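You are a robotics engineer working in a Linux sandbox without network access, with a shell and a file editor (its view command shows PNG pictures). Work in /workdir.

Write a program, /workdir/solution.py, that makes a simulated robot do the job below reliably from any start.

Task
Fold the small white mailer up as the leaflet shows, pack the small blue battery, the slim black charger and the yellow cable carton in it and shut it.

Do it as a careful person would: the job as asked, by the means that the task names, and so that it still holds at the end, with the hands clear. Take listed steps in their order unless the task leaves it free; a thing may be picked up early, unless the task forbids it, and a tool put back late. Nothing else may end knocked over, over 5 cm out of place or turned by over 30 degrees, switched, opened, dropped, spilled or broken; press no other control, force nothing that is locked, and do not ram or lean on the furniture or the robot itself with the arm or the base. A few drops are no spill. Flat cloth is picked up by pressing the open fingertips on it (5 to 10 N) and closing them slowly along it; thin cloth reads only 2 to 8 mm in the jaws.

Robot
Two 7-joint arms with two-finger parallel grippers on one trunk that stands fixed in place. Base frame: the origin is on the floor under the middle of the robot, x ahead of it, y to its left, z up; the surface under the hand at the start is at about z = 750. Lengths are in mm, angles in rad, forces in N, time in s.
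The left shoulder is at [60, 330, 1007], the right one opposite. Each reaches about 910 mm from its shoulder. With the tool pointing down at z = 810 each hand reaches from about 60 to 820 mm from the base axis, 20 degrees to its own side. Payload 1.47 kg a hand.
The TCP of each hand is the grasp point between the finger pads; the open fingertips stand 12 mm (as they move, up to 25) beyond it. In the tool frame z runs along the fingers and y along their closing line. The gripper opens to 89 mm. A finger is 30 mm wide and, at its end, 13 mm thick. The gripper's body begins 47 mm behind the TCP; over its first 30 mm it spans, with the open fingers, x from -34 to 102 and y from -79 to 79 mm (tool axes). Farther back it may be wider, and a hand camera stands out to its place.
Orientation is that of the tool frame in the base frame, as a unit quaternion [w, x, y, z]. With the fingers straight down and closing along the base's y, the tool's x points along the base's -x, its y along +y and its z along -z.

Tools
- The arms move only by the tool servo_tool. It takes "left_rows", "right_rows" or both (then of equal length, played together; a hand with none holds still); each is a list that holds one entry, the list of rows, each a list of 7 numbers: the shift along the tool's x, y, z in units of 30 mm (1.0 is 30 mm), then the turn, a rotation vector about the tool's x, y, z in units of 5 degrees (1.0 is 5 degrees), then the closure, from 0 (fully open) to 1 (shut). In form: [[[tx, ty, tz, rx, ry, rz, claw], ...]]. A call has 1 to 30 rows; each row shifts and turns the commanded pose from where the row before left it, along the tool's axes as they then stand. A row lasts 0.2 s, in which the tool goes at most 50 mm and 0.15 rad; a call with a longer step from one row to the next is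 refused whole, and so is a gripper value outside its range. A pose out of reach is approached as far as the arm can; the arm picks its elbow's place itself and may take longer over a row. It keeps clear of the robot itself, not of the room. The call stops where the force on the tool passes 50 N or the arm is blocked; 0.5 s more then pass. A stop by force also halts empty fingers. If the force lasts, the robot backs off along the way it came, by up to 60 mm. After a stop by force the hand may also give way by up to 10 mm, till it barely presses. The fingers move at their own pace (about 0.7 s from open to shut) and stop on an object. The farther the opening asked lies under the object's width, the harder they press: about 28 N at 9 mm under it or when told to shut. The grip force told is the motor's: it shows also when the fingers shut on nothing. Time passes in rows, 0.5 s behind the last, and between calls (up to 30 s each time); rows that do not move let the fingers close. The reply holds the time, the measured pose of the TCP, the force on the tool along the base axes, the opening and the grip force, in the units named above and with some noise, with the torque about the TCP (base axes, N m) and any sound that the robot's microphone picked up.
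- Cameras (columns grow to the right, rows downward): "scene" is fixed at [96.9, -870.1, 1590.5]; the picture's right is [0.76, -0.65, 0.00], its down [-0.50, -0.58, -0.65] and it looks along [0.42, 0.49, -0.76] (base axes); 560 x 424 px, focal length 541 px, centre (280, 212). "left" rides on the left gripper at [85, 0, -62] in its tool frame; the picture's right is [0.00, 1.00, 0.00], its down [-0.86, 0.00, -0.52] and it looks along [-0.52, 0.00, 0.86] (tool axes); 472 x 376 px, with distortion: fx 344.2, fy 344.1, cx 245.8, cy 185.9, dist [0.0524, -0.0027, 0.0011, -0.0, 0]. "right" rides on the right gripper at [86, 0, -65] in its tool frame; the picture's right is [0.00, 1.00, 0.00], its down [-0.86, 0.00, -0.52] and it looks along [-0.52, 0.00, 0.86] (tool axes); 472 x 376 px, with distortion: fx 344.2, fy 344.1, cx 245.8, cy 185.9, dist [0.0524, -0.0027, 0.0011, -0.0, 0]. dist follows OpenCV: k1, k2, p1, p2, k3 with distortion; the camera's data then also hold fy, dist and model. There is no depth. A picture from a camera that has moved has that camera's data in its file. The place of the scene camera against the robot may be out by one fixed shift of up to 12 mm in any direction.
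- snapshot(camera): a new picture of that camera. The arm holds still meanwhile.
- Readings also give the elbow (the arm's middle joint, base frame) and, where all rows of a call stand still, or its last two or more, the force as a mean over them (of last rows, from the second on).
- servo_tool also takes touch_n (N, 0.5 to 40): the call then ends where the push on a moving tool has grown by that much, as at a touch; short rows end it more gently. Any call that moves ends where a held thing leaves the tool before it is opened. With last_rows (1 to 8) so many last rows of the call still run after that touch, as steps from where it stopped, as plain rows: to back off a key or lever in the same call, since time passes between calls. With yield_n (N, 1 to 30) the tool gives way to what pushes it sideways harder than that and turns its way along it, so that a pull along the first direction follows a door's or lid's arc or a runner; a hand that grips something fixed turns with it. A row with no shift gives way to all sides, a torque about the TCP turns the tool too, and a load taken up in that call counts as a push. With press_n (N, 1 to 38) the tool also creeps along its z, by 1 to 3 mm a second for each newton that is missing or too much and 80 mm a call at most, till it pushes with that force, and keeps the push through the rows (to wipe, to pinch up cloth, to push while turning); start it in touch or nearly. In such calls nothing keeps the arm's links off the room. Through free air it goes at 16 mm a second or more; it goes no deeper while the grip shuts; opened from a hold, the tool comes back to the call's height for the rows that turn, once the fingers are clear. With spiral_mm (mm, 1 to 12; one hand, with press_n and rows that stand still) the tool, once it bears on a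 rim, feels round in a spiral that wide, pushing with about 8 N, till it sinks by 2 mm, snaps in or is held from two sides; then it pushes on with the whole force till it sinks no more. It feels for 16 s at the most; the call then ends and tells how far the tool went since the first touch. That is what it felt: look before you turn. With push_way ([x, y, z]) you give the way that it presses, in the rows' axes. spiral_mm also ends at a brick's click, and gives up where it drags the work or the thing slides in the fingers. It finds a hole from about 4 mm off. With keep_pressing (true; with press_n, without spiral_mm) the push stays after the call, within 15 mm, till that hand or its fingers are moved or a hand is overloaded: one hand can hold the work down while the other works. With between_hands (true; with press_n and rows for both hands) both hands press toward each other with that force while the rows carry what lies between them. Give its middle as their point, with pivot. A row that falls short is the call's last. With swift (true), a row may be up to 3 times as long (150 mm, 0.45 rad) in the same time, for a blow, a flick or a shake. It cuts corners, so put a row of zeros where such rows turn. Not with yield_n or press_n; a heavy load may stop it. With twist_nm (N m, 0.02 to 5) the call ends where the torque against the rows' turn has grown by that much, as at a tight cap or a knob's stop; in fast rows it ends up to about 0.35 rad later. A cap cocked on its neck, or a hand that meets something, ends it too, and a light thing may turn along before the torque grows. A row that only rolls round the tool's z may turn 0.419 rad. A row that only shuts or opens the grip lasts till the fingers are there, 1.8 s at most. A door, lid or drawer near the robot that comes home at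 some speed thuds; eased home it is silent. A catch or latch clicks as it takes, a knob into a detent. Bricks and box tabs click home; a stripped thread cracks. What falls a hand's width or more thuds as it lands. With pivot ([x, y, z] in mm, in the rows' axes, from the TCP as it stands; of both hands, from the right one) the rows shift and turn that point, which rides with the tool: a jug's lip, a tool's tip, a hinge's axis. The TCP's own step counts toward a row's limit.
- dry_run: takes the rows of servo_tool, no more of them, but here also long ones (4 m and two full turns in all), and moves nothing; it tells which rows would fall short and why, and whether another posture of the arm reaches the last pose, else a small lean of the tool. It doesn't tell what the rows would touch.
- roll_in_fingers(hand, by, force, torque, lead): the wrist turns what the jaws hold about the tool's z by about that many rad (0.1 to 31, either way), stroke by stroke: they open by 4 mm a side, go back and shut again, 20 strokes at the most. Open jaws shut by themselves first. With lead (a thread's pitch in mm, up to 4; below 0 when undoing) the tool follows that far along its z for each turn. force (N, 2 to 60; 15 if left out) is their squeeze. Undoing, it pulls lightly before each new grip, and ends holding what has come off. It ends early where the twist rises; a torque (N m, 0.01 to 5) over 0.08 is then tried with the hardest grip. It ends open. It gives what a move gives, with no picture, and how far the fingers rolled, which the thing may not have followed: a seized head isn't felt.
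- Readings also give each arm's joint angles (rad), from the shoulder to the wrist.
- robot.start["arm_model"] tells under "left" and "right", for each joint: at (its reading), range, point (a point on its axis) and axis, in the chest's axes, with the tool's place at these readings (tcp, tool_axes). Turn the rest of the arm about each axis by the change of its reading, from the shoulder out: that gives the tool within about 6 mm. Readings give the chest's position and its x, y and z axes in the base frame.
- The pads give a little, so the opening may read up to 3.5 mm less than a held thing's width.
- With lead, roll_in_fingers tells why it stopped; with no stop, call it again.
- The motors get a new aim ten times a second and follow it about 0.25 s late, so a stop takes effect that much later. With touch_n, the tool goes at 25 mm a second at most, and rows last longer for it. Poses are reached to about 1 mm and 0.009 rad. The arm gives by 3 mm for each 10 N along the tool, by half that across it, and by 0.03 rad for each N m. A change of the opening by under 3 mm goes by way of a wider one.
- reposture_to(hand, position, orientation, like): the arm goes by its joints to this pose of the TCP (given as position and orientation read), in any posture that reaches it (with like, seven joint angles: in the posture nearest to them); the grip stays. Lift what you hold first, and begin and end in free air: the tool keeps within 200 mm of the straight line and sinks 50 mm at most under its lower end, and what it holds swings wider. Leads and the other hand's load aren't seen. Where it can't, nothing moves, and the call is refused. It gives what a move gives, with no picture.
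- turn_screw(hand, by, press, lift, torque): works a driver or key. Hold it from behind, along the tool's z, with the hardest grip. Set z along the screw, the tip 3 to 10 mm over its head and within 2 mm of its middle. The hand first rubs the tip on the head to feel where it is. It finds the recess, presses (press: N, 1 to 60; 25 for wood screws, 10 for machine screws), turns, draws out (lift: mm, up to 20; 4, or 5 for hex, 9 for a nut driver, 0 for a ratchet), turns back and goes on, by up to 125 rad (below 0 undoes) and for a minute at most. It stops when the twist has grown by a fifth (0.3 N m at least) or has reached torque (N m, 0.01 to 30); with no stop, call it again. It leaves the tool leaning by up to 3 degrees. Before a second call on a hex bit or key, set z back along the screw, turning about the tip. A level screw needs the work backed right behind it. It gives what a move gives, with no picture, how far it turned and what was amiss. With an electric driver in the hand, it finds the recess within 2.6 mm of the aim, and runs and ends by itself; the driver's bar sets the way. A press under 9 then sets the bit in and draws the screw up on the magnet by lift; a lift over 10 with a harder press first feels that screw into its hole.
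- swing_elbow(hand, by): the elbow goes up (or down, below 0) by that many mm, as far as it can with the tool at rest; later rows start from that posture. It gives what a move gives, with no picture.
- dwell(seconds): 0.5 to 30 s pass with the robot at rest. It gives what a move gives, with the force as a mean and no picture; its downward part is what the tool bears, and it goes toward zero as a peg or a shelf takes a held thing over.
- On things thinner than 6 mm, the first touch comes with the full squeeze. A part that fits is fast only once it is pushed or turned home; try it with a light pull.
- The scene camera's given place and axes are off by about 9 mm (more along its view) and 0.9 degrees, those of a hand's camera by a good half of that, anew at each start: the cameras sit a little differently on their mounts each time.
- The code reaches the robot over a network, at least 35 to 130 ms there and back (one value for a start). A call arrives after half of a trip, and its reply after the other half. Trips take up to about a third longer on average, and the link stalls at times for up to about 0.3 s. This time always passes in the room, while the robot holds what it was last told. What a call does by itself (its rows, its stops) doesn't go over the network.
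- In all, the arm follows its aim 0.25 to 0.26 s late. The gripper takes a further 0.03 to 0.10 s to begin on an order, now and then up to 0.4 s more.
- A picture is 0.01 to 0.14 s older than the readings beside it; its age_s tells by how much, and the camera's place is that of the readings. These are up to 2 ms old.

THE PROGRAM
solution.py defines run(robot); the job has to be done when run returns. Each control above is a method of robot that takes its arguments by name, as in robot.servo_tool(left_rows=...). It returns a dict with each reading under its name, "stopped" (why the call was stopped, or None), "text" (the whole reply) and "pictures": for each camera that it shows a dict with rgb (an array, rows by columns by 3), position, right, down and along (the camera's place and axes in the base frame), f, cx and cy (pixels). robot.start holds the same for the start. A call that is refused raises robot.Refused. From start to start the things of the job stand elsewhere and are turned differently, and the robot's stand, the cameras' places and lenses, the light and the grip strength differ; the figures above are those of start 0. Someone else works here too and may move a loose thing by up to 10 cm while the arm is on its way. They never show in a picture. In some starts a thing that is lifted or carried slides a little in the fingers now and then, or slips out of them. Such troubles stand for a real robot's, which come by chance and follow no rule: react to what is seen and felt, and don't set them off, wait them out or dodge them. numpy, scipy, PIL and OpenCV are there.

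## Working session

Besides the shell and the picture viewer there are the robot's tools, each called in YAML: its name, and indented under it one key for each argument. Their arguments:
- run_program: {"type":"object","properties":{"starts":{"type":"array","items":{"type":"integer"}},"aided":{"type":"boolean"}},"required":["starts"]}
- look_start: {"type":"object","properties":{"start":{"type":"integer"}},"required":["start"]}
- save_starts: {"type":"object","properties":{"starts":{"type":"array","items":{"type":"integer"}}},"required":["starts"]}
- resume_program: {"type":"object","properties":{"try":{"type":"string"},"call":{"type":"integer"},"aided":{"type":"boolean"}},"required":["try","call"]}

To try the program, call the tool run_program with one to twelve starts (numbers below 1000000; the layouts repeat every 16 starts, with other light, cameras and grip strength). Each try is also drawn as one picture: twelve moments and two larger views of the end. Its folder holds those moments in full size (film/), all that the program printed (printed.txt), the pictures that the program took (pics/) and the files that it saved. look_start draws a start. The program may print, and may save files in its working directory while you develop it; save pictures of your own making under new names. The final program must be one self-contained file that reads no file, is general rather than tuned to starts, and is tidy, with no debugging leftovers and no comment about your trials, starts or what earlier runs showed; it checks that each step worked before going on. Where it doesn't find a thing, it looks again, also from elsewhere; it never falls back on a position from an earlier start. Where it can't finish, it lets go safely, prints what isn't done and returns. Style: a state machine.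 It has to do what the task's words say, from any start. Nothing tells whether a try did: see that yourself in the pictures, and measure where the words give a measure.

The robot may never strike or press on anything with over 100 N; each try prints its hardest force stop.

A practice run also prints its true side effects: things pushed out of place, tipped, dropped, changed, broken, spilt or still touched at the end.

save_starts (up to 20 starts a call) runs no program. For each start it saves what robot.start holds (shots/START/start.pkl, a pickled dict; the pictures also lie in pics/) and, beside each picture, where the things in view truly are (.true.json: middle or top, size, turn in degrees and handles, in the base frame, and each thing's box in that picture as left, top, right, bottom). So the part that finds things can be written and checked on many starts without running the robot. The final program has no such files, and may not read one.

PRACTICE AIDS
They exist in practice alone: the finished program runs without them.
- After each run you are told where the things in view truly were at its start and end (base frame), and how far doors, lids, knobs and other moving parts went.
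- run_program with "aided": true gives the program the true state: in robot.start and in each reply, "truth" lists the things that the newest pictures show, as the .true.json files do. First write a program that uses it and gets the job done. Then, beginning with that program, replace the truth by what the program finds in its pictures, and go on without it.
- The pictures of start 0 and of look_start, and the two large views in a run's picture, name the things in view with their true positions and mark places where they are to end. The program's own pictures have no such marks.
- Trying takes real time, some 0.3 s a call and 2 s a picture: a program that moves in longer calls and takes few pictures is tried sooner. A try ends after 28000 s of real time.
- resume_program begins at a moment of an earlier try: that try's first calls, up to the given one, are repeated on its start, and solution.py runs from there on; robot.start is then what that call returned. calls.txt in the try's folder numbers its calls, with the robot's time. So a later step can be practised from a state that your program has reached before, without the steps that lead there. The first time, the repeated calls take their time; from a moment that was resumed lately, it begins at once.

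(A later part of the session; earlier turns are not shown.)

run_program:
  starts: [8,0,7,9,1,14]
  aided: true

```text
start 8: the program ran to its end; ended at 228 s after 109 calls; force stops 0; side effects: none; picture: runs/064_start8/film.png
truly, at the start (base frame, mm): small white mailer middle [484.0, 35.0, 751.0], turned -89.0 degrees; small blue battery middle [651.0, 280.0, 759.0], turned -34.0 degrees; small white mailer inside top [488.0, 35.0, 753.0], turned -89.0 degrees; slim black charger middle [575.0, -246.0, 758.0], turned 107.0 degrees; yellow cable carton middle [587.0, -321.0, 758.0], turned -111.0 degrees; small white mailer left front ear middle [401.0, 141.0, 751.0], turned to -0.0 degrees (shut 90.0, open 0.0); small white mailer left outer wall middle [482.0, 155.0, 751.0], turned to -0.0 degrees (shut 90.0, open 0.0); small white mailer left wall top middle [482.0, 190.0, 751.0], turned to -0.0 degrees (shut 90.0, open 0.0); small white mailer left inner wall middle [481.0, 224.0, 751.0], turned to 0.0 degrees (shut 90.0, open 0.0); small white mailer front wall middle [401.0, 34.0, 751.0], turned to 0.0 degrees (shut 90.0, open 0.0); small white mailer left back ear middle [564.0, 143.0, 751.0], turned to 0.0 degrees (shut 90.0, open 0.0); small white mailer right inner wall middle [486.0, -154.0, 751.0], turned to 0.0 degrees (shut 90.0, open 0.0); small white mailer right wall top middle [485.0, -120.0, 751.0], turned to -0.0 degrees (shut 90.0, open 0.0); small white mailer back wall middle [567.0, 36.0, 751.0], turned to -0.0 degrees (shut 90.0, open 0.0); small white mailer right front ear middle [403.0, -74.0, 751.0], turned to -0.0 degrees (shut 90.0, open 0.0); small white mailer right outer wall middle [485.0, -85.0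, 751.0], turned to -0.0 degrees (shut 90.0, open 0.0)
truly, at the end (base frame, mm): small white mailer middle [392.0, 16.0, 751.0], turned -89.0 degrees; small blue battery middle [651.0, 280.0, 759.0], turned -34.0 degrees; small white mailer inside top [396.0, 16.0, 753.0], turned -89.0 degrees; slim black charger middle [575.0, -246.0, 758.0], turned 107.0 degrees; yellow cable carton middle [587.0, -321.0, 758.0], turned -111.0 degrees; small white mailer left lid wing middle [447.0, 117.0, 864.0], turned to 0.2 degrees (shut 90.0, open 0.0); small white mailer tuck flap middle [449.0, 17.0, 942.0], turned to 1.2 degrees (shut 90.0, open 0.0); small white mailer lid middle [448.0, 17.0, 864.0], turned to 1.4 degrees (shut 90.0, open 0.0); small white mailer left back ear middle [451.0, 123.0, 781.0], turned to -18.2 degrees (shut 90.0, open 0.0); small white mailer left front ear middle [325.0, 122.0, 778.0], turned to -14.9 degrees (shut 90.0, open 0.0); small white mailer left outer wall middle [391.0, 136.0, 752.0], turned to 0.0 degrees (shut 90.0, open 0.0); small white mailer left wall top middle [391.0, 171.0, 752.0], turned to 0.1 degrees (shut 90.0, open 0.0); small white mailer left inner wall middle [390.0, 205.0, 752.0], turned to 0.0 degrees (shut 90.0, open 0.0); small white mailer back wall middle [445.0, 17.0, 783.0], turned to 87.3 degrees (shut 90.0, open 0.0); small white mailer front wall middle [331.0, 16.0, 781.0], turned to 72.0 degrees (shut 90.0, open 0.0); small white mailer right lid wing middle [449.0, -83.0, 864.0], turned to 0.1 degrees (shut 90.0, open 0.0)
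truly, parts that move: small white mailer left front ear turns from 90 (shut) to 0 (open) degrees: -0 at the start, -33.8 to -0 on the way, -14.9 at the end; small white mailer left outer wall turns from 90 (shut) to 0 (open) degrees: -0 at the start, -0 to 2.9 on the way, 0 at the end; small white mailer left wall top turns from 90 (shut) to 0 (open) degrees: -0 at the start, -0 to 0.1 on the way, 0.1 at the end; small white mailer left inner wall turns from 90 (shut) to 0 (open) degrees: 0 at the start, 0 to 0 on the way, 0 at the end; small white mailer front wall turns from 90 (shut) to 0 (open) degrees: 0 at the start, 0 to 149.1 on the way, 72 at the end; small white mailer left back ear turns from 90 (shut) to 0 (open) degrees: 0 at the start, -41.8 to 0.2 on the way, -18.2 at the end; small white mailer right inner wall turns from 90 (shut) to 0 (open) degrees: 0 at the start, 0 to 1.2 on the way, 0.5 at the end; small white mailer right wall top turns from 90 (shut) to 0 (open) degrees: -0 at the start, -1.1 to -0 on the way, -0.6 at the end
Trouble in "fold the right ears": the mailer is not where it was
Trouble in "fold the right ears": the arm stopped (out of reach)
Not done: fold the right ears, fold the left ears, fold the left side, fold the right side, pack the charger, pack the cable carton, pack the battery, fold the left wing, fold the right wing, fold the flap, shut the lid

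start 0: the program ran to its end; ended at 249 s after 124 calls; force stops 0; side effects: none; picture: runs/064_start0/film.png
truly, at the start (base frame, mm): small white mailer middle [433.0, -15.0, 751.0], turned -122.0 degrees; small blue battery middle [664.0, 162.0, 759.0], turned 31.0 degrees; small white mailer inside top [436.0, -17.0, 753.0], turned -122.0 degrees; slim black charger middle [604.0, -228.0, 758.0], turned -109.0 degrees; yellow cable carton middle [686.0, -320.0, 758.0], turned 59.0 degrees; small white mailer left front ear middle [420.0, 120.0, 751.0], turned to -0.0 degrees (shut 90.0, open 0.0); small white mailer left outer wall middle [496.0, 87.0, 751.0], turned to -0.0 degrees (shut 90.0, open 0.0); small white mailer left wall top middle [515.0, 117.0, 751.0], turned to -0.0 degrees (shut 90.0, open 0.0); small white mailer left inner wall middle [533.0, 146.0, 751.0], turned to -0.0 degrees (shut 90.0, open 0.0); small white mailer front wall middle [362.0, 29.0, 751.0], turned to 0.0 degrees (shut 90.0, open 0.0); small white mailer left back ear middle [559.0, 33.0, 751.0], turned to 0.0 degrees (shut 90.0, open 0.0); small white mailer back wall middle [503.0, -59.0, 751.0], turned to -0.0 degrees (shut 90.0, open 0.0); small white mailer left lid wing middle [625.0, -17.0, 751.0], turned to 0.0 degrees (shut 90.0, open 0.0); small white mailer right front ear middle [306.0, -63.0, 751.0], turned to -0.0 degrees (shut 90.0, open 0.0); small white mailer right outer wall middle [369.0, -116.0, 751.0], turned to -0.0 degrees (shut 90.0, open 0.0); small white mailer lid middle [572.0, -102.0, 751.0], turned to -0.0 degrees (shut 90.0, open 0.0)
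truly, at the end (base frame, mm): small white mailer middle [350.0, -35.0, 751.0], turned -89.0 degrees; small blue battery middle [664.0, 162.0, 759.0], turned 31.0 degrees; small white mailer inside top [354.0, -35.0, 753.0], turned -89.0 degrees; slim black charger middle [604.0, -228.0, 758.0], turned -109.0 degrees; yellow cable carton middle [686.0, -320.0, 758.0], turned 59.0 degrees; small white mailer tuck flap middle [418.0, -33.0, 941.0], turned to 1.2 degrees (shut 90.0, open 0.0); small white mailer left lid wing middle [409.0, 67.0, 864.0], turned to 0.5 degrees (shut 90.0, open 0.0); small white mailer lid middle [412.0, -33.0, 864.0], turned to 1.0 degrees (shut 90.0, open 0.0); small white mailer right lid wing middle [415.0, -133.0, 864.0], turned to 0.1 degrees (shut 90.0, open 0.0); small white mailer left back ear middle [410.0, 73.0, 781.0], turned to -22.3 degrees (shut 90.0, open 0.0); small white mailer back wall middle [405.0, -33.0, 783.0], turned to 84.1 degrees (shut 90.0, open 0.0); small white mailer left outer wall middle [347.0, 85.0, 752.0], turned to 0.1 degrees (shut 90.0, open 0.0); small white mailer front wall middle [289.0, -36.0, 781.0], turned to 72.0 degrees (shut 90.0, open 0.0); small white mailer left wall top middle [346.0, 120.0, 752.0], turned to -0.0 degrees (shut 90.0, open 0.0); small white mailer right back ear middle [416.0, -139.0, 781.0], turned to -22.3 degrees (shut 90.0, open 0.0); small white mailer left inner wall middle [345.0, 154.0, 752.0], turned to -0.0 degrees (shut 90.0, open 0.0)
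truly, parts that move: small white mailer left front ear turns from 90 (shut) to 0 (open) degrees: -0 at the start, -0.3 to -0 on the way, -0.3 at the end; small white mailer left outer wall turns from 90 (shut) to 0 (open) degrees: -0 at the start, -0 to 2.5 on the way, 0.1 at the end; small white mailer left wall top turns from 90 (shut) to 0 (open) degrees: -0 at the start, -0 to -0 on the way, -0 at the end; small white mailer left inner wall turns from 90 (shut) to 0 (open) degrees: -0 at the start, -0 to -0 on the way, -0 at the end; small white mailer front wall turns from 90 (shut) to 0 (open) degrees: 0 at the start, 0 to 132.2 on the way, 72 at the end; small white mailer left back ear turns from 90 (shut) to 0 (open) degrees: 0 at the start, -47.5 to 0.3 on the way, -22.3 at the end; small white mailer back wall turns from 90 (shut) to 0 (open) degrees: -0 at the start, -0 to 154.8 on the way, 84.1 at the end; small white mailer left lid wing turns from 90 (shut) to 0 (open) degrees: 0 at the start, 0 to 0.5 on the way, 0.5 at the end
Trouble in "fold the back wall": the mailer is not where it was
Trouble in "fold the right ears": the mailer is not where it was
Trouble in "fold the right ears": the arm stopped (out of reach)
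Trouble in "fold the right ears": the arm stopped (out of reach)
Not done: fold the right ears, fold the left ears, fold the left side, fold the right side, pack the charger, pack the cable carton, pack the battery, fold the left wing, fold the right wing, fold the flap, shut the lid

start 7: the program ran to its end; ended at 220 s after 111 calls; force stops 1, the hardest at 50 N; side effects: box was pushed out of place; picture: runs/064_start7/film.png
truly, at the start (base frame, mm): small white mailer middle [342.0, 128.0, 751.0], turned -119.0 degrees; small blue battery middle [525.0, 342.0, 759.0], turned 60.0 degrees; small white mailer inside top [346.0, 126.0, 753.0], turned -119.0 degrees; slim black charger middle [621.0, -92.0, 758.0], turned 51.0 degrees; yellow cable carton middle [520.0, -169.0, 758.0], turned -167.0 degrees; small white mailer left inner wall middle [434.0, 294.0, 751.0], turned to -0.0 degrees (shut 90.0, open 0.0); small white mailer left wall top middle [417.0, 264.0, 751.0], turned to -0.0 degrees (shut 90.0, open 0.0); small white mailer left back ear middle [466.0, 183.0, 751.0], turned to 0.0 degrees (shut 90.0, open 0.0); small white mailer left outer wall middle [400.0, 233.0, 751.0], turned to -0.0 degrees (shut 90.0, open 0.0); small white mailer left lid wing middle [534.0, 136.0, 751.0], turned to 0.0 degrees (shut 90.0, open 0.0); small white mailer right lid wing middle [437.0, -39.0, 751.0], turned to 0.0 degrees (shut 90.0, open 0.0); small white mailer left front ear middle [323.0, 262.0, 751.0], turned to -0.0 degrees (shut 90.0, open 0.0); small white mailer right back ear middle [361.0, -5.0, 751.0], turned to 0.0 degrees (shut 90.0, open 0.0); small white mailer back wall middle [415.0, 88.0, 751.0], turned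 to -0.0 degrees (shut 90.0, open 0.0); small white mailer tuck flap middle [554.0, 11.0, 751.0], turned to -0.0 degrees (shut 90.0, open 0.0); small white mailer lid middle [486.0, 49.0, 751.0], turned to -0.0 degrees (shut 90.0, open 0.0)
truly, at the end (base frame, mm): small white mailer middle [550.0, 102.0, 756.0], turned -81.0 degrees; small blue battery middle [531.0, 359.0, 759.0], turned 81.0 degrees; small white mailer inside top [554.0, 103.0, 757.0], turned -81.0 degrees; slim black charger middle [655.0, -91.0, 758.0], turned 23.0 degrees; yellow cable carton middle [520.0, -169.0, 758.0], turned -167.0 degrees; small white mailer left front ear middle [476.0, 199.0, 790.0], turned to -8.6 degrees (shut 90.0, open 0.0); small white mailer left back ear middle [613.0, 221.0, 756.0], turned to 0.3 degrees (shut 90.0, open 0.0); small white mailer right inner wall middle [580.0, -84.0, 757.0], turned to -0.0 degrees (shut 90.0, open 0.0); small white mailer left outer wall middle [531.0, 221.0, 756.0], turned to 0.2 degrees (shut 90.0, open 0.0); small white mailer front wall middle [497.0, 94.0, 791.0], turned to 80.7 degrees (shut 90.0, open 0.0); small white mailer left lid wing middle [695.0, 227.0, 767.0], turned to 0.5 degrees (shut 90.0, open 0.0); small white mailer right wall top middle [575.0, -51.0, 756.0], turned to -0.0 degrees (shut 90.0, open 0.0); small white mailer left wall top middle [525.0, 255.0, 756.0], turned to 0.0 degrees (shut 90.0, open 0.0); small white mailer back wall middle [632.0, 115.0, 756.0], turned to 13.2 degrees (shut 90.0, open 0.0); small white mailer right front ear middle [511.0, -13.0, 790.0], turned to -8.6 degrees (shut 90.0, open 0.0); small white mailer left inner wall middle [520.0, 289.0, 756.0], turned to 0.0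 degrees (shut 90.0, open 0.0)
truly, parts that move: small white mailer left inner wall turns from 90 (shut) to 0 (open) degrees: -0 at the start, -0 to -0 on the way, 0 at the end; small white mailer left wall top turns from 90 (shut) to 0 (open) degrees: -0 at the start, -0 to -0 on the way, 0 at the end; small white mailer left back ear turns from 90 (shut) to 0 (open) degrees: 0 at the start, 0 to 0.3 on the way, 0.3 at the end; small white mailer left outer wall turns from 90 (shut) to 0 (open) degrees: -0 at the start, -0 to 2.5 on the way, 0.2 at the end; small white mailer left lid wing turns from 90 (shut) to 0 (open) degrees: 0 at the start, 0 to 0.5 on the way, 0.5 at the end; small white mailer right lid wing turns from 90 (shut) to 0 (open) degrees: 0 at the start, 0 to 0.2 on the way, 0.2 at the end; small white mailer left front ear turns from 90 (shut) to 0 (open) degrees: -0 at the start, -22.8 to -0 on the way, -8.6 at the end; small white mailer right back ear turns from 90 (shut) to 0 (open) degrees: 0 at the start, 0 to 0.3 on the way, 0.3 at the end
Trouble in "fold the front wall": the arm stopped (stopped in row 2 (left hand): the force on the tool passed its limit at 50 N (the readings are from after the stop); the commanded pose is now the measured one)
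Trouble in "fold the back wall": the mailer is not where it was
Trouble in "fold the back wall": the mailer is not where it was
Trouble in "fold the back wall": the mailer is not where it was
Not done: fold the back wall, fold the right ears, fold the left ears, fold the left side, fold the right side, pack the charger, pack the cable carton, pack the battery, fold the left wing, fold the right wing, fold the flap, shut the lid

start 9: the program ran to its end; ended at 309 s after 128 calls; force stops 0; side effects: none; picture: runs/064_start9/film.png
truly, at the start (base frame, mm): small white mailer middle [613.0, 115.0, 751.0], turned 3.0 degrees; small blue battery middle [635.0, 436.0, 759.0], turned 129.0 degrees; small white mailer inside top [613.0, 119.0, 753.0], turned 3.0 degrees; slim black charger middle [742.0, -61.0, 758.0], turned -30.0 degrees; yellow cable carton middle [733.0, -169.0, 758.0], turned 28.0 degrees; mailer leaflet middle [689.0, -444.0, 883.0], turned -88.0 degrees; small white mailer left lid wing middle [504.0, 273.0, 751.0], turned to 0.0 degrees (shut 90.0, open 0.0); small white mailer left back ear middle [501.0, 190.0, 751.0], turned to 0.0 degrees (shut 90.0, open 0.0); small white mailer left inner wall middle [425.0, 104.0, 751.0], turned to -0.0 degrees (shut 90.0, open 0.0); small white mailer left wall top middle [459.0, 106.0, 751.0], turned to -0.0 degrees (shut 90.0, open 0.0); small white mailer left outer wall middle [494.0, 108.0, 751.0], turned to -0.0 degrees (shut 90.0, open 0.0); small white mailer lid middle [603.0, 280.0, 751.0], turned to -0.0 degrees (shut 90.0, open 0.0); small white mailer back wall middle [608.0, 198.0, 751.0], turned to -0.0 degrees (shut 90.0, open 0.0); small white mailer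 tuck flap middle [599.0, 357.0, 751.0], turned to -0.0 degrees (shut 90.0, open 0.0); small white mailer left front ear middle [511.0, 28.0, 751.0], turned to -0.0 degrees (shut 90.0, open 0.0)
truly, at the end (base frame, mm): small white mailer middle [447.0, 87.0, 751.0], turned -89.0 degrees; small blue battery middle [635.0, 436.0, 759.0], turned 129.0 degrees; small white mailer inside top [451.0, 87.0, 753.0], turned -89.0 degrees; slim black charger middle [742.0, -61.0, 758.0], turned -30.0 degrees; yellow cable carton middle [733.0, -169.0, 758.0], turned 28.0 degrees; small white mailer tuck flap middle [501.0, 88.0, 942.0], turned to 1.2 degrees (shut 90.0, open 0.0); small white mailer left lid wing middle [499.0, 188.0, 864.0], turned to 0.1 degrees (shut 90.0, open 0.0); small white mailer lid middle [501.0, 88.0, 864.0], turned to 1.3 degrees (shut 90.0, open 0.0); small white mailer left front ear middle [379.0, 193.0, 778.0], turned to -9.3 degrees (shut 90.0, open 0.0); small white mailer right lid wing middle [503.0, -12.0, 864.0], turned to 0.2 degrees (shut 90.0, open 0.0); small white mailer left back ear middle [506.0, 194.0, 781.0], turned to -21.9 degrees (shut 90.0, open 0.0); small white mailer left wall top middle [445.0, 242.0, 752.0], turned to 0.0 degrees (shut 90.0, open 0.0); small white mailer left inner wall middle [444.0, 276.0, 752.0], turned to 0.0 degrees (shut 90.0, open 0.0); small white mailer left outer wall middle [445.0, 207.0, 752.0], turned to 0.1 degrees (shut 90.0, open 0.0); small white mailer front wall middle [384.0, 86.0, 780.0], turned to 67.6 degrees (shut 90.0, open 0.0); small white mailer back wall middle [500.0, 88.0, 783.0], turned to 88.3 degrees (shut 90.0, open 0.0)
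truly, parts that move: small white mailer left lid wing turns from 90 (shut) to 0 (open) degrees: 0 at the start, 0 to 0.1 on the way, 0.1 at the end; small white mailer left back ear turns from 90 (shut) to 0 (open) degrees: 0 at the start, -47.8 to 0.1 on the way, -21.9 at the end; small white mailer left inner wall turns from 90 (shut) to 0 (open) degrees: -0 at the start, -0 to -0 on the way, 0 at the end; small white mailer left wall top turns from 90 (shut) to 0 (open) degrees: -0 at the start, -0 to -0 on the way, 0 at the end; small white mailer left outer wall turns from 90 (shut) to 0 (open) degrees: -0 at the start, -0 to 1.9 on the way, 0.1 at the end; small white mailer lid turns from 90 (shut) to 0 (open) degrees: -0 at the start, -2 to 9.2 on the way, 1.3 at the end; small white mailer back wall turns from 90 (shut) to 0 (open) degrees: -0 at the start, -0 to 154.7 on the way, 88.3 at the end; small white mailer tuck flap turns from 90 (shut) to 0 (open) degrees: -0 at the start, -0 to 3.1 on the way, 1.2 at the end
Trouble in "fold the right ears": the mailer is not where it was
Trouble in "fold the right ears": the mailer is not to be seen
Trouble in "fold the right ears": the mailer is not to be seen
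Not done: fold the right ears, fold the left ears, fold the left side, fold the right side, pack the charger, pack the cable carton, pack the battery, fold the left wing, fold the right wing, fold the flap, shut the lid

start 1: the program ran to its end; ended at 292 s after 127 calls; force stops 0; side effects: none; picture: runs/064_start1/film.png
truly, at the start (base frame, mm): small white mailer middle [592.0, -20.0, 751.0], turned 159.0 degrees; small blue battery middle [719.0, 205.0, 759.0], turned -171.0 degrees; small white mailer inside top [591.0, -24.0, 753.0], turned 159.0 degrees; slim black charger middle [636.0, -304.0, 758.0], turned 56.0 degrees; yellow cable carton middle [799.0, -206.0, 758.0], turned -159.0 degrees; small white mailer right inner wall middle [416.0, 47.0, 751.0], turned to -0.0 degrees (shut 90.0, open 0.0); small white mailer right lid wing middle [440.0, -138.0, 751.0], turned to 0.0 degrees (shut 90.0, open 0.0); small white mailer tuck flap middle [507.0, -247.0, 751.0], turned to -0.0 degrees (shut 90.0, open 0.0); small white mailer right wall top middle [448.0, 35.0, 751.0], turned to -0.0 degrees (shut 90.0, open 0.0); small white mailer lid middle [534.0, -174.0, 751.0], turned to -0.0 degrees (shut 90.0, open 0.0); small white mailer right outer wall middle [480.0, 22.0, 751.0], turned to -0.0 degrees (shut 90.0, open 0.0); small white mailer right front ear middle [521.0, 94.0, 751.0], turned to -0.0 degrees (shut 90.0, open 0.0); small white mailer right back ear middle [463.0, -58.0, 751.0], turned to 0.0 degrees (shut 90.0, open 0.0); small white mailer back wall middle [563.0, -98.0, 751.0], turned to -0.0 degrees (shut 90.0, open 0.0); small white mailer left lid wing middle [628.0, -209.0, 751.0], turned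 to 0.0 degrees (shut 90.0, open 0.0); small white mailer front wall middle [622.0, 57.0, 751.0], turned to 0.0 degrees (shut 90.0, open 0.0)
truly, at the end (base frame, mm): small white mailer middle [444.0, -43.0, 752.0], turned -89.0 degrees; small blue battery middle [719.0, 205.0, 759.0], turned -171.0 degrees; small white mailer inside top [448.0, -43.0, 753.0], turned -89.0 degrees; slim black charger middle [636.0, -304.0, 758.0], turned 56.0 degrees; yellow cable carton middle [799.0, -206.0, 758.0], turned -159.0 degrees; small white mailer tuck flap middle [494.0, -42.0, 942.0], turned to 1.2 degrees (shut 90.0, open 0.0); small white mailer right lid wing middle [498.0, -142.0, 864.0], turned to 0.3 degrees (shut 90.0, open 0.0); small white mailer left lid wing middle [494.0, 58.0, 864.0], turned to 0.2 degrees (shut 90.0, open 0.0); small white mailer lid middle [496.0, -42.0, 864.0], turned to 1.5 degrees (shut 90.0, open 0.0); small white mailer right front ear middle [381.0, -152.0, 778.0], turned to -5.5 degrees (shut 90.0, open 0.0); small white mailer right back ear middle [507.0, -147.0, 781.0], turned to -22.9 degrees (shut 90.0, open 0.0); small white mailer right inner wall middle [448.0, -232.0, 752.0], turned to 0.6 degrees (shut 90.0, open 0.0); small white mailer right wall top middle [448.0, -198.0, 752.0], turned to -0.6 degrees (shut 90.0, open 0.0); small white mailer right outer wall middle [447.0, -163.0, 752.0], turned to 0.0 degrees (shut 90.0, open 0.0); small white mailer left inner wall middle [440.0, 146.0, 752.0], turned to 0.0 degrees (shut 90.0, open 0.0); small white mailer left front ear middle [376.0, 63.0, 778.0], turned to -5.5 degrees (shut 90.0, open 0.0)
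truly, parts that move: small white mailer right inner wall turns from 90 (shut) to 0 (open) degrees: -0 at the start, -0.1 to 1.1 on the way, 0.6 at the end; small white mailer right lid wing turns from 90 (shut) to 0 (open) degrees: 0 at the start, 0 to 0.3 on the way, 0.3 at the end; small white mailer tuck flap turns from 90 (shut) to 0 (open) degrees: -0 at the start, -0 to 2.8 on the way, 1.2 at the end; small white mailer right wall top turns from 90 (shut) to 0 (open) degrees: -0 at the start, -1 to -0 on the way, -0.6 at the end; small white mailer lid turns from 90 (shut) to 0 (open) degrees: -0 at the start, -2.1 to 8.6 on the way, 1.5 at the end; small white mailer right outer wall turns from 90 (shut) to 0 (open) degrees: -0 at the start, -0 to 2.6 on the way, 0 at the end; small white mailer right front ear turns from 90 (shut) to 0 (open) degrees: -0 at the start, -19.4 to -0 on the way, -5.5 at the end; small white mailer right back ear turns from 90 (shut) to 0 (open) degrees: 0 at the start, -48.8 to 0.3 on the way, -22.9 at the end
Trouble in "fold the right ears": the mailer is not where it was
Trouble in "fold the right ears": the mailer is not to be seen
Trouble in "fold the right ears": the mailer is not to be seen
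Not done: fold the right ears, fold the left ears, fold the left side, fold the right side, pack the charger, pack the cable carton, pack the battery, fold the left wing, fold the right wing, fold the flap, shut the lid

start 14: the program ran to its end; ended at 437 s after 235 calls; force stops 0; side effects: none; picture: runs/064_start14/film.png
truly, at the start (base frame, mm): small white mailer middle [480.0, -29.0, 751.0], turned -63.0 degrees; small blue battery middle [563.0, 220.0, 759.0], turned 41.0 degrees; small white mailer inside top [484.0, -27.0, 753.0], turned -63.0 degrees; slim black charger middle [561.0, -391.0, 758.0], turned 63.0 degrees; yellow cable carton middle [655.0, -299.0, 758.0], turned 7.0 degrees; small white mailer left outer wall middle [426.0, 78.0, 751.0], turned to -0.0 degrees (shut 90.0, open 0.0); small white mailer left front ear middle [359.0, 30.0, 751.0], turned to -0.0 degrees (shut 90.0, open 0.0); small white mailer left wall top middle [411.0, 109.0, 751.0], turned to -0.0 degrees (shut 90.0, open 0.0); small white mailer left inner wall middle [396.0, 140.0, 751.0], turned to -0.0 degrees (shut 90.0, open 0.0); small white mailer left back ear middle [505.0, 104.0, 751.0], turned to 0.0 degrees (shut 90.0, open 0.0); small white mailer front wall middle [406.0, -66.0, 751.0], turned to 0.0 degrees (shut 90.0, open 0.0); small white mailer back wall middle [555.0, 8.0, 751.0], turned to -0.0 degrees (shut 90.0, open 0.0); small white mailer right front ear middle [456.0, -162.0, 751.0], turned to -0.0 degrees (shut 90.0, open 0.0); small white mailer left lid wing middle [582.0, 134.0, 751.0], turned to 0.0 degrees (shut 90.0, open 0.0); small white mailer right wall top middle [550.0, -168.0, 751.0], turned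 to -0.0 degrees (shut 90.0, open 0.0); small white mailer right inner wall middle [565.0, -198.0, 751.0], turned to -0.0 degrees (shut 90.0, open 0.0)
truly, at the end (base frame, mm): small white mailer middle [354.0, -51.0, 751.0], turned -87.0 degrees; small blue battery middle [563.0, 220.0, 759.0], turned 41.0 degrees; small white mailer inside top [358.0, -51.0, 753.0], turned -87.0 degrees; slim black charger middle [561.0, -391.0, 758.0], turned 63.0 degrees; yellow cable carton middle [655.0, -299.0, 758.0], turned 7.0 degrees; small white mailer right lid wing middle [420.0, -148.0, 864.0], turned to 0.3 degrees (shut 90.0, open 0.0); small white mailer tuck flap middle [421.0, -48.0, 941.0], turned to 1.1 degrees (shut 90.0, open 0.0); small white mailer lid middle [415.0, -48.0, 864.0], turned to 0.6 degrees (shut 90.0, open 0.0); small white mailer right front ear middle [327.0, -141.0, 783.0], turned to 82.0 degrees (shut 90.0, open 0.0); small white mailer left wall top middle [350.0, 34.0, 814.0], turned to 93.4 degrees (shut 90.0, open 0.0); small white mailer right back ear middle [390.0, -134.0, 783.0], turned to 90.1 degrees (shut 90.0, open 0.0); small white mailer left lid wing middle [410.0, 52.0, 864.0], turned to 1.1 degrees (shut 90.0, open 0.0); small white mailer left front ear middle [318.0, 32.0, 783.0], turned to 89.4 degrees (shut 90.0, open 0.0); small white mailer front wall middle [300.0, -54.0, 783.0], turned to 85.4 degrees (shut 90.0, open 0.0); small white mailer left inner wall middle [350.0, 30.0, 783.0], turned to 85.9 degrees (shut 90.0, open 0.0); small white mailer left outer wall middle [349.0, 37.0, 783.0], turned to 89.5 degrees (shut 90.0, open 0.0)
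truly, parts that move: small white mailer left outer wall turns from 90 (shut) to 0 (open) degrees: -0 at the start, -0 to 90.4 on the way, 89.5 at the end; small white mailer left front ear turns from 90 (shut) to 0 (open) degrees: -0 at the start, -0 to 172 on the way, 89.4 at the end; small white mailer left wall top turns from 90 (shut) to 0 (open) degrees: -0 at the start, -0 to 95.3 on the way, 93.4 at the end; small white mailer left inner wall turns from 90 (shut) to 0 (open) degrees: -0 at the start, -0 to 109.5 on the way, 85.9 at the end; small white mailer left back ear turns from 90 (shut) to 0 (open) degrees: 0 at the start, -39.9 to 172 on the way, 89.4 at the end; small white mailer front wall turns from 90 (shut) to 0 (open) degrees: 0 at the start, 0 to 131.9 on the way, 85.4 at the end; small white mailer back wall turns from 90 (shut) to 0 (open) degrees: -0 at the start, -0 to 152.5 on the way, 84.7 at the end; small white mailer right front ear turns from 90 (shut) to 0 (open) degrees: -0 at the start, -1.5 to 161.4 on the way, 82 at the end
Trouble in "fold the back wall": the mailer is not where it was
Trouble in "fold the right side": the right front ear still stands out
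Trouble in "fold the right side": the side wall was not in the fingers
Trouble in "fold the right side": the side wall was not in the fingers
Not done: fold the right side, pack the charger, pack the cable carton, pack the battery, fold the left wing, fold the right wing, fold the flap, shut the lid
```

```bash
cd /workdir; for d in $(ls -d runs/* | tail -6); do echo "$d"; grep -E "TROUBLE|REFUSED|POSTURE|ELBOW|ODD|Trace|Error" $d/log.txt | cut -c1-200 | head -12; grep "^==" $d/log.txt | tail -1; done
```

```text
runs/064_start0
TROUBLE the mailer is not where it was
TROUBLE the mailer is not where it was
   ODD 123 ['right hand out of reach, : row 7 (row 7: the arm would meet the other arm; short by 33.0 mm and 0.035 rad)'] [[0.3, 0.5, 0.1, 0.8, 0.1, 2.1, -2.7], [0.6, 0.2, 0.2, 1.6, 0.0, 1.4, -2.4]]
TROUBLE the arm stopped (out of reach)
   ODD 124 ['right hand out of reach, : row 2 (row 2: the arm would meet the other arm; short by 40.0 mm and 0.035 rad)'] [[0.3, 0.5, 0.1, 0.8, 0.1, 2.1, -2.7], [0.6, 0.2, 0.2, 1.6, 0.0, 1.4, -2.4]]
TROUBLE the arm stopped (out of reach)
== fold the right ears cpu 25
runs/064_start1
TROUBLE the mailer is not where it was
TROUBLE the mailer is not to be seen
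TROUBLE the mailer is not to be seen
== fold the right ears cpu 25
runs/064_start14
TROUBLE the mailer is not where it was
   ODD 161 ['heard: click'] 
TROUBLE the right front ear still stands out
TROUBLE the side wall was not in the fingers
TROUBLE the side wall was not in the fingers
== fold the right side cpu 28
runs/064_start7
   ODD 38 ['stopped in row 2 (left hand): the force on the tool passed its limit at 50 N (the readings are from after the stop); the commanded pose is now the mea'] 
TROUBLE the arm stopped (stopped in row 2 (left hand): the force on the tool passed its limit at 50 N (the readings are from after the stop); the commanded pose is now the measured one)
TROUBLE the mailer is not where it was
TROUBLE the mailer is not where it was
TROUBLE the mailer is not where it was
== fold the back wall cpu 19
runs/064_start8
TROUBLE the mailer is not where it was
   REFUSED it found no way there; nothing moved
   ODD 107 ['right hand out of reach, : row 21 (row 21: the arm would meet the other arm; short by 6.0 mm and 0.07 rad)'] [[0.2, -0.4, 0.0, 1.9, 0.0, 1.7, 2.8], [1.3, 0.5, -0.5, 1.4, 0.2, 1.3, 3.1]]
TROUBLE the arm stopped (out of reach)
   ODD 108 ['right hand out of reach, : row 3 (row 3: the arm would meet the other arm; short by 22.0 mm and 0.0 rad)'] [[0.2, -0.4, 0.0, 1.9, 0.0, 1.7, 2.8], [1.3, 0.5, -0.5, 1.4, 0.2, 1.3, 3.1]]
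== fold the right ears cpu 14
runs/064_start9
TROUBLE the mailer is not where it was
TROUBLE the mailer is not to be seen
TROUBLE the mailer is not to be seen
== fold the right ears cpu 25
```

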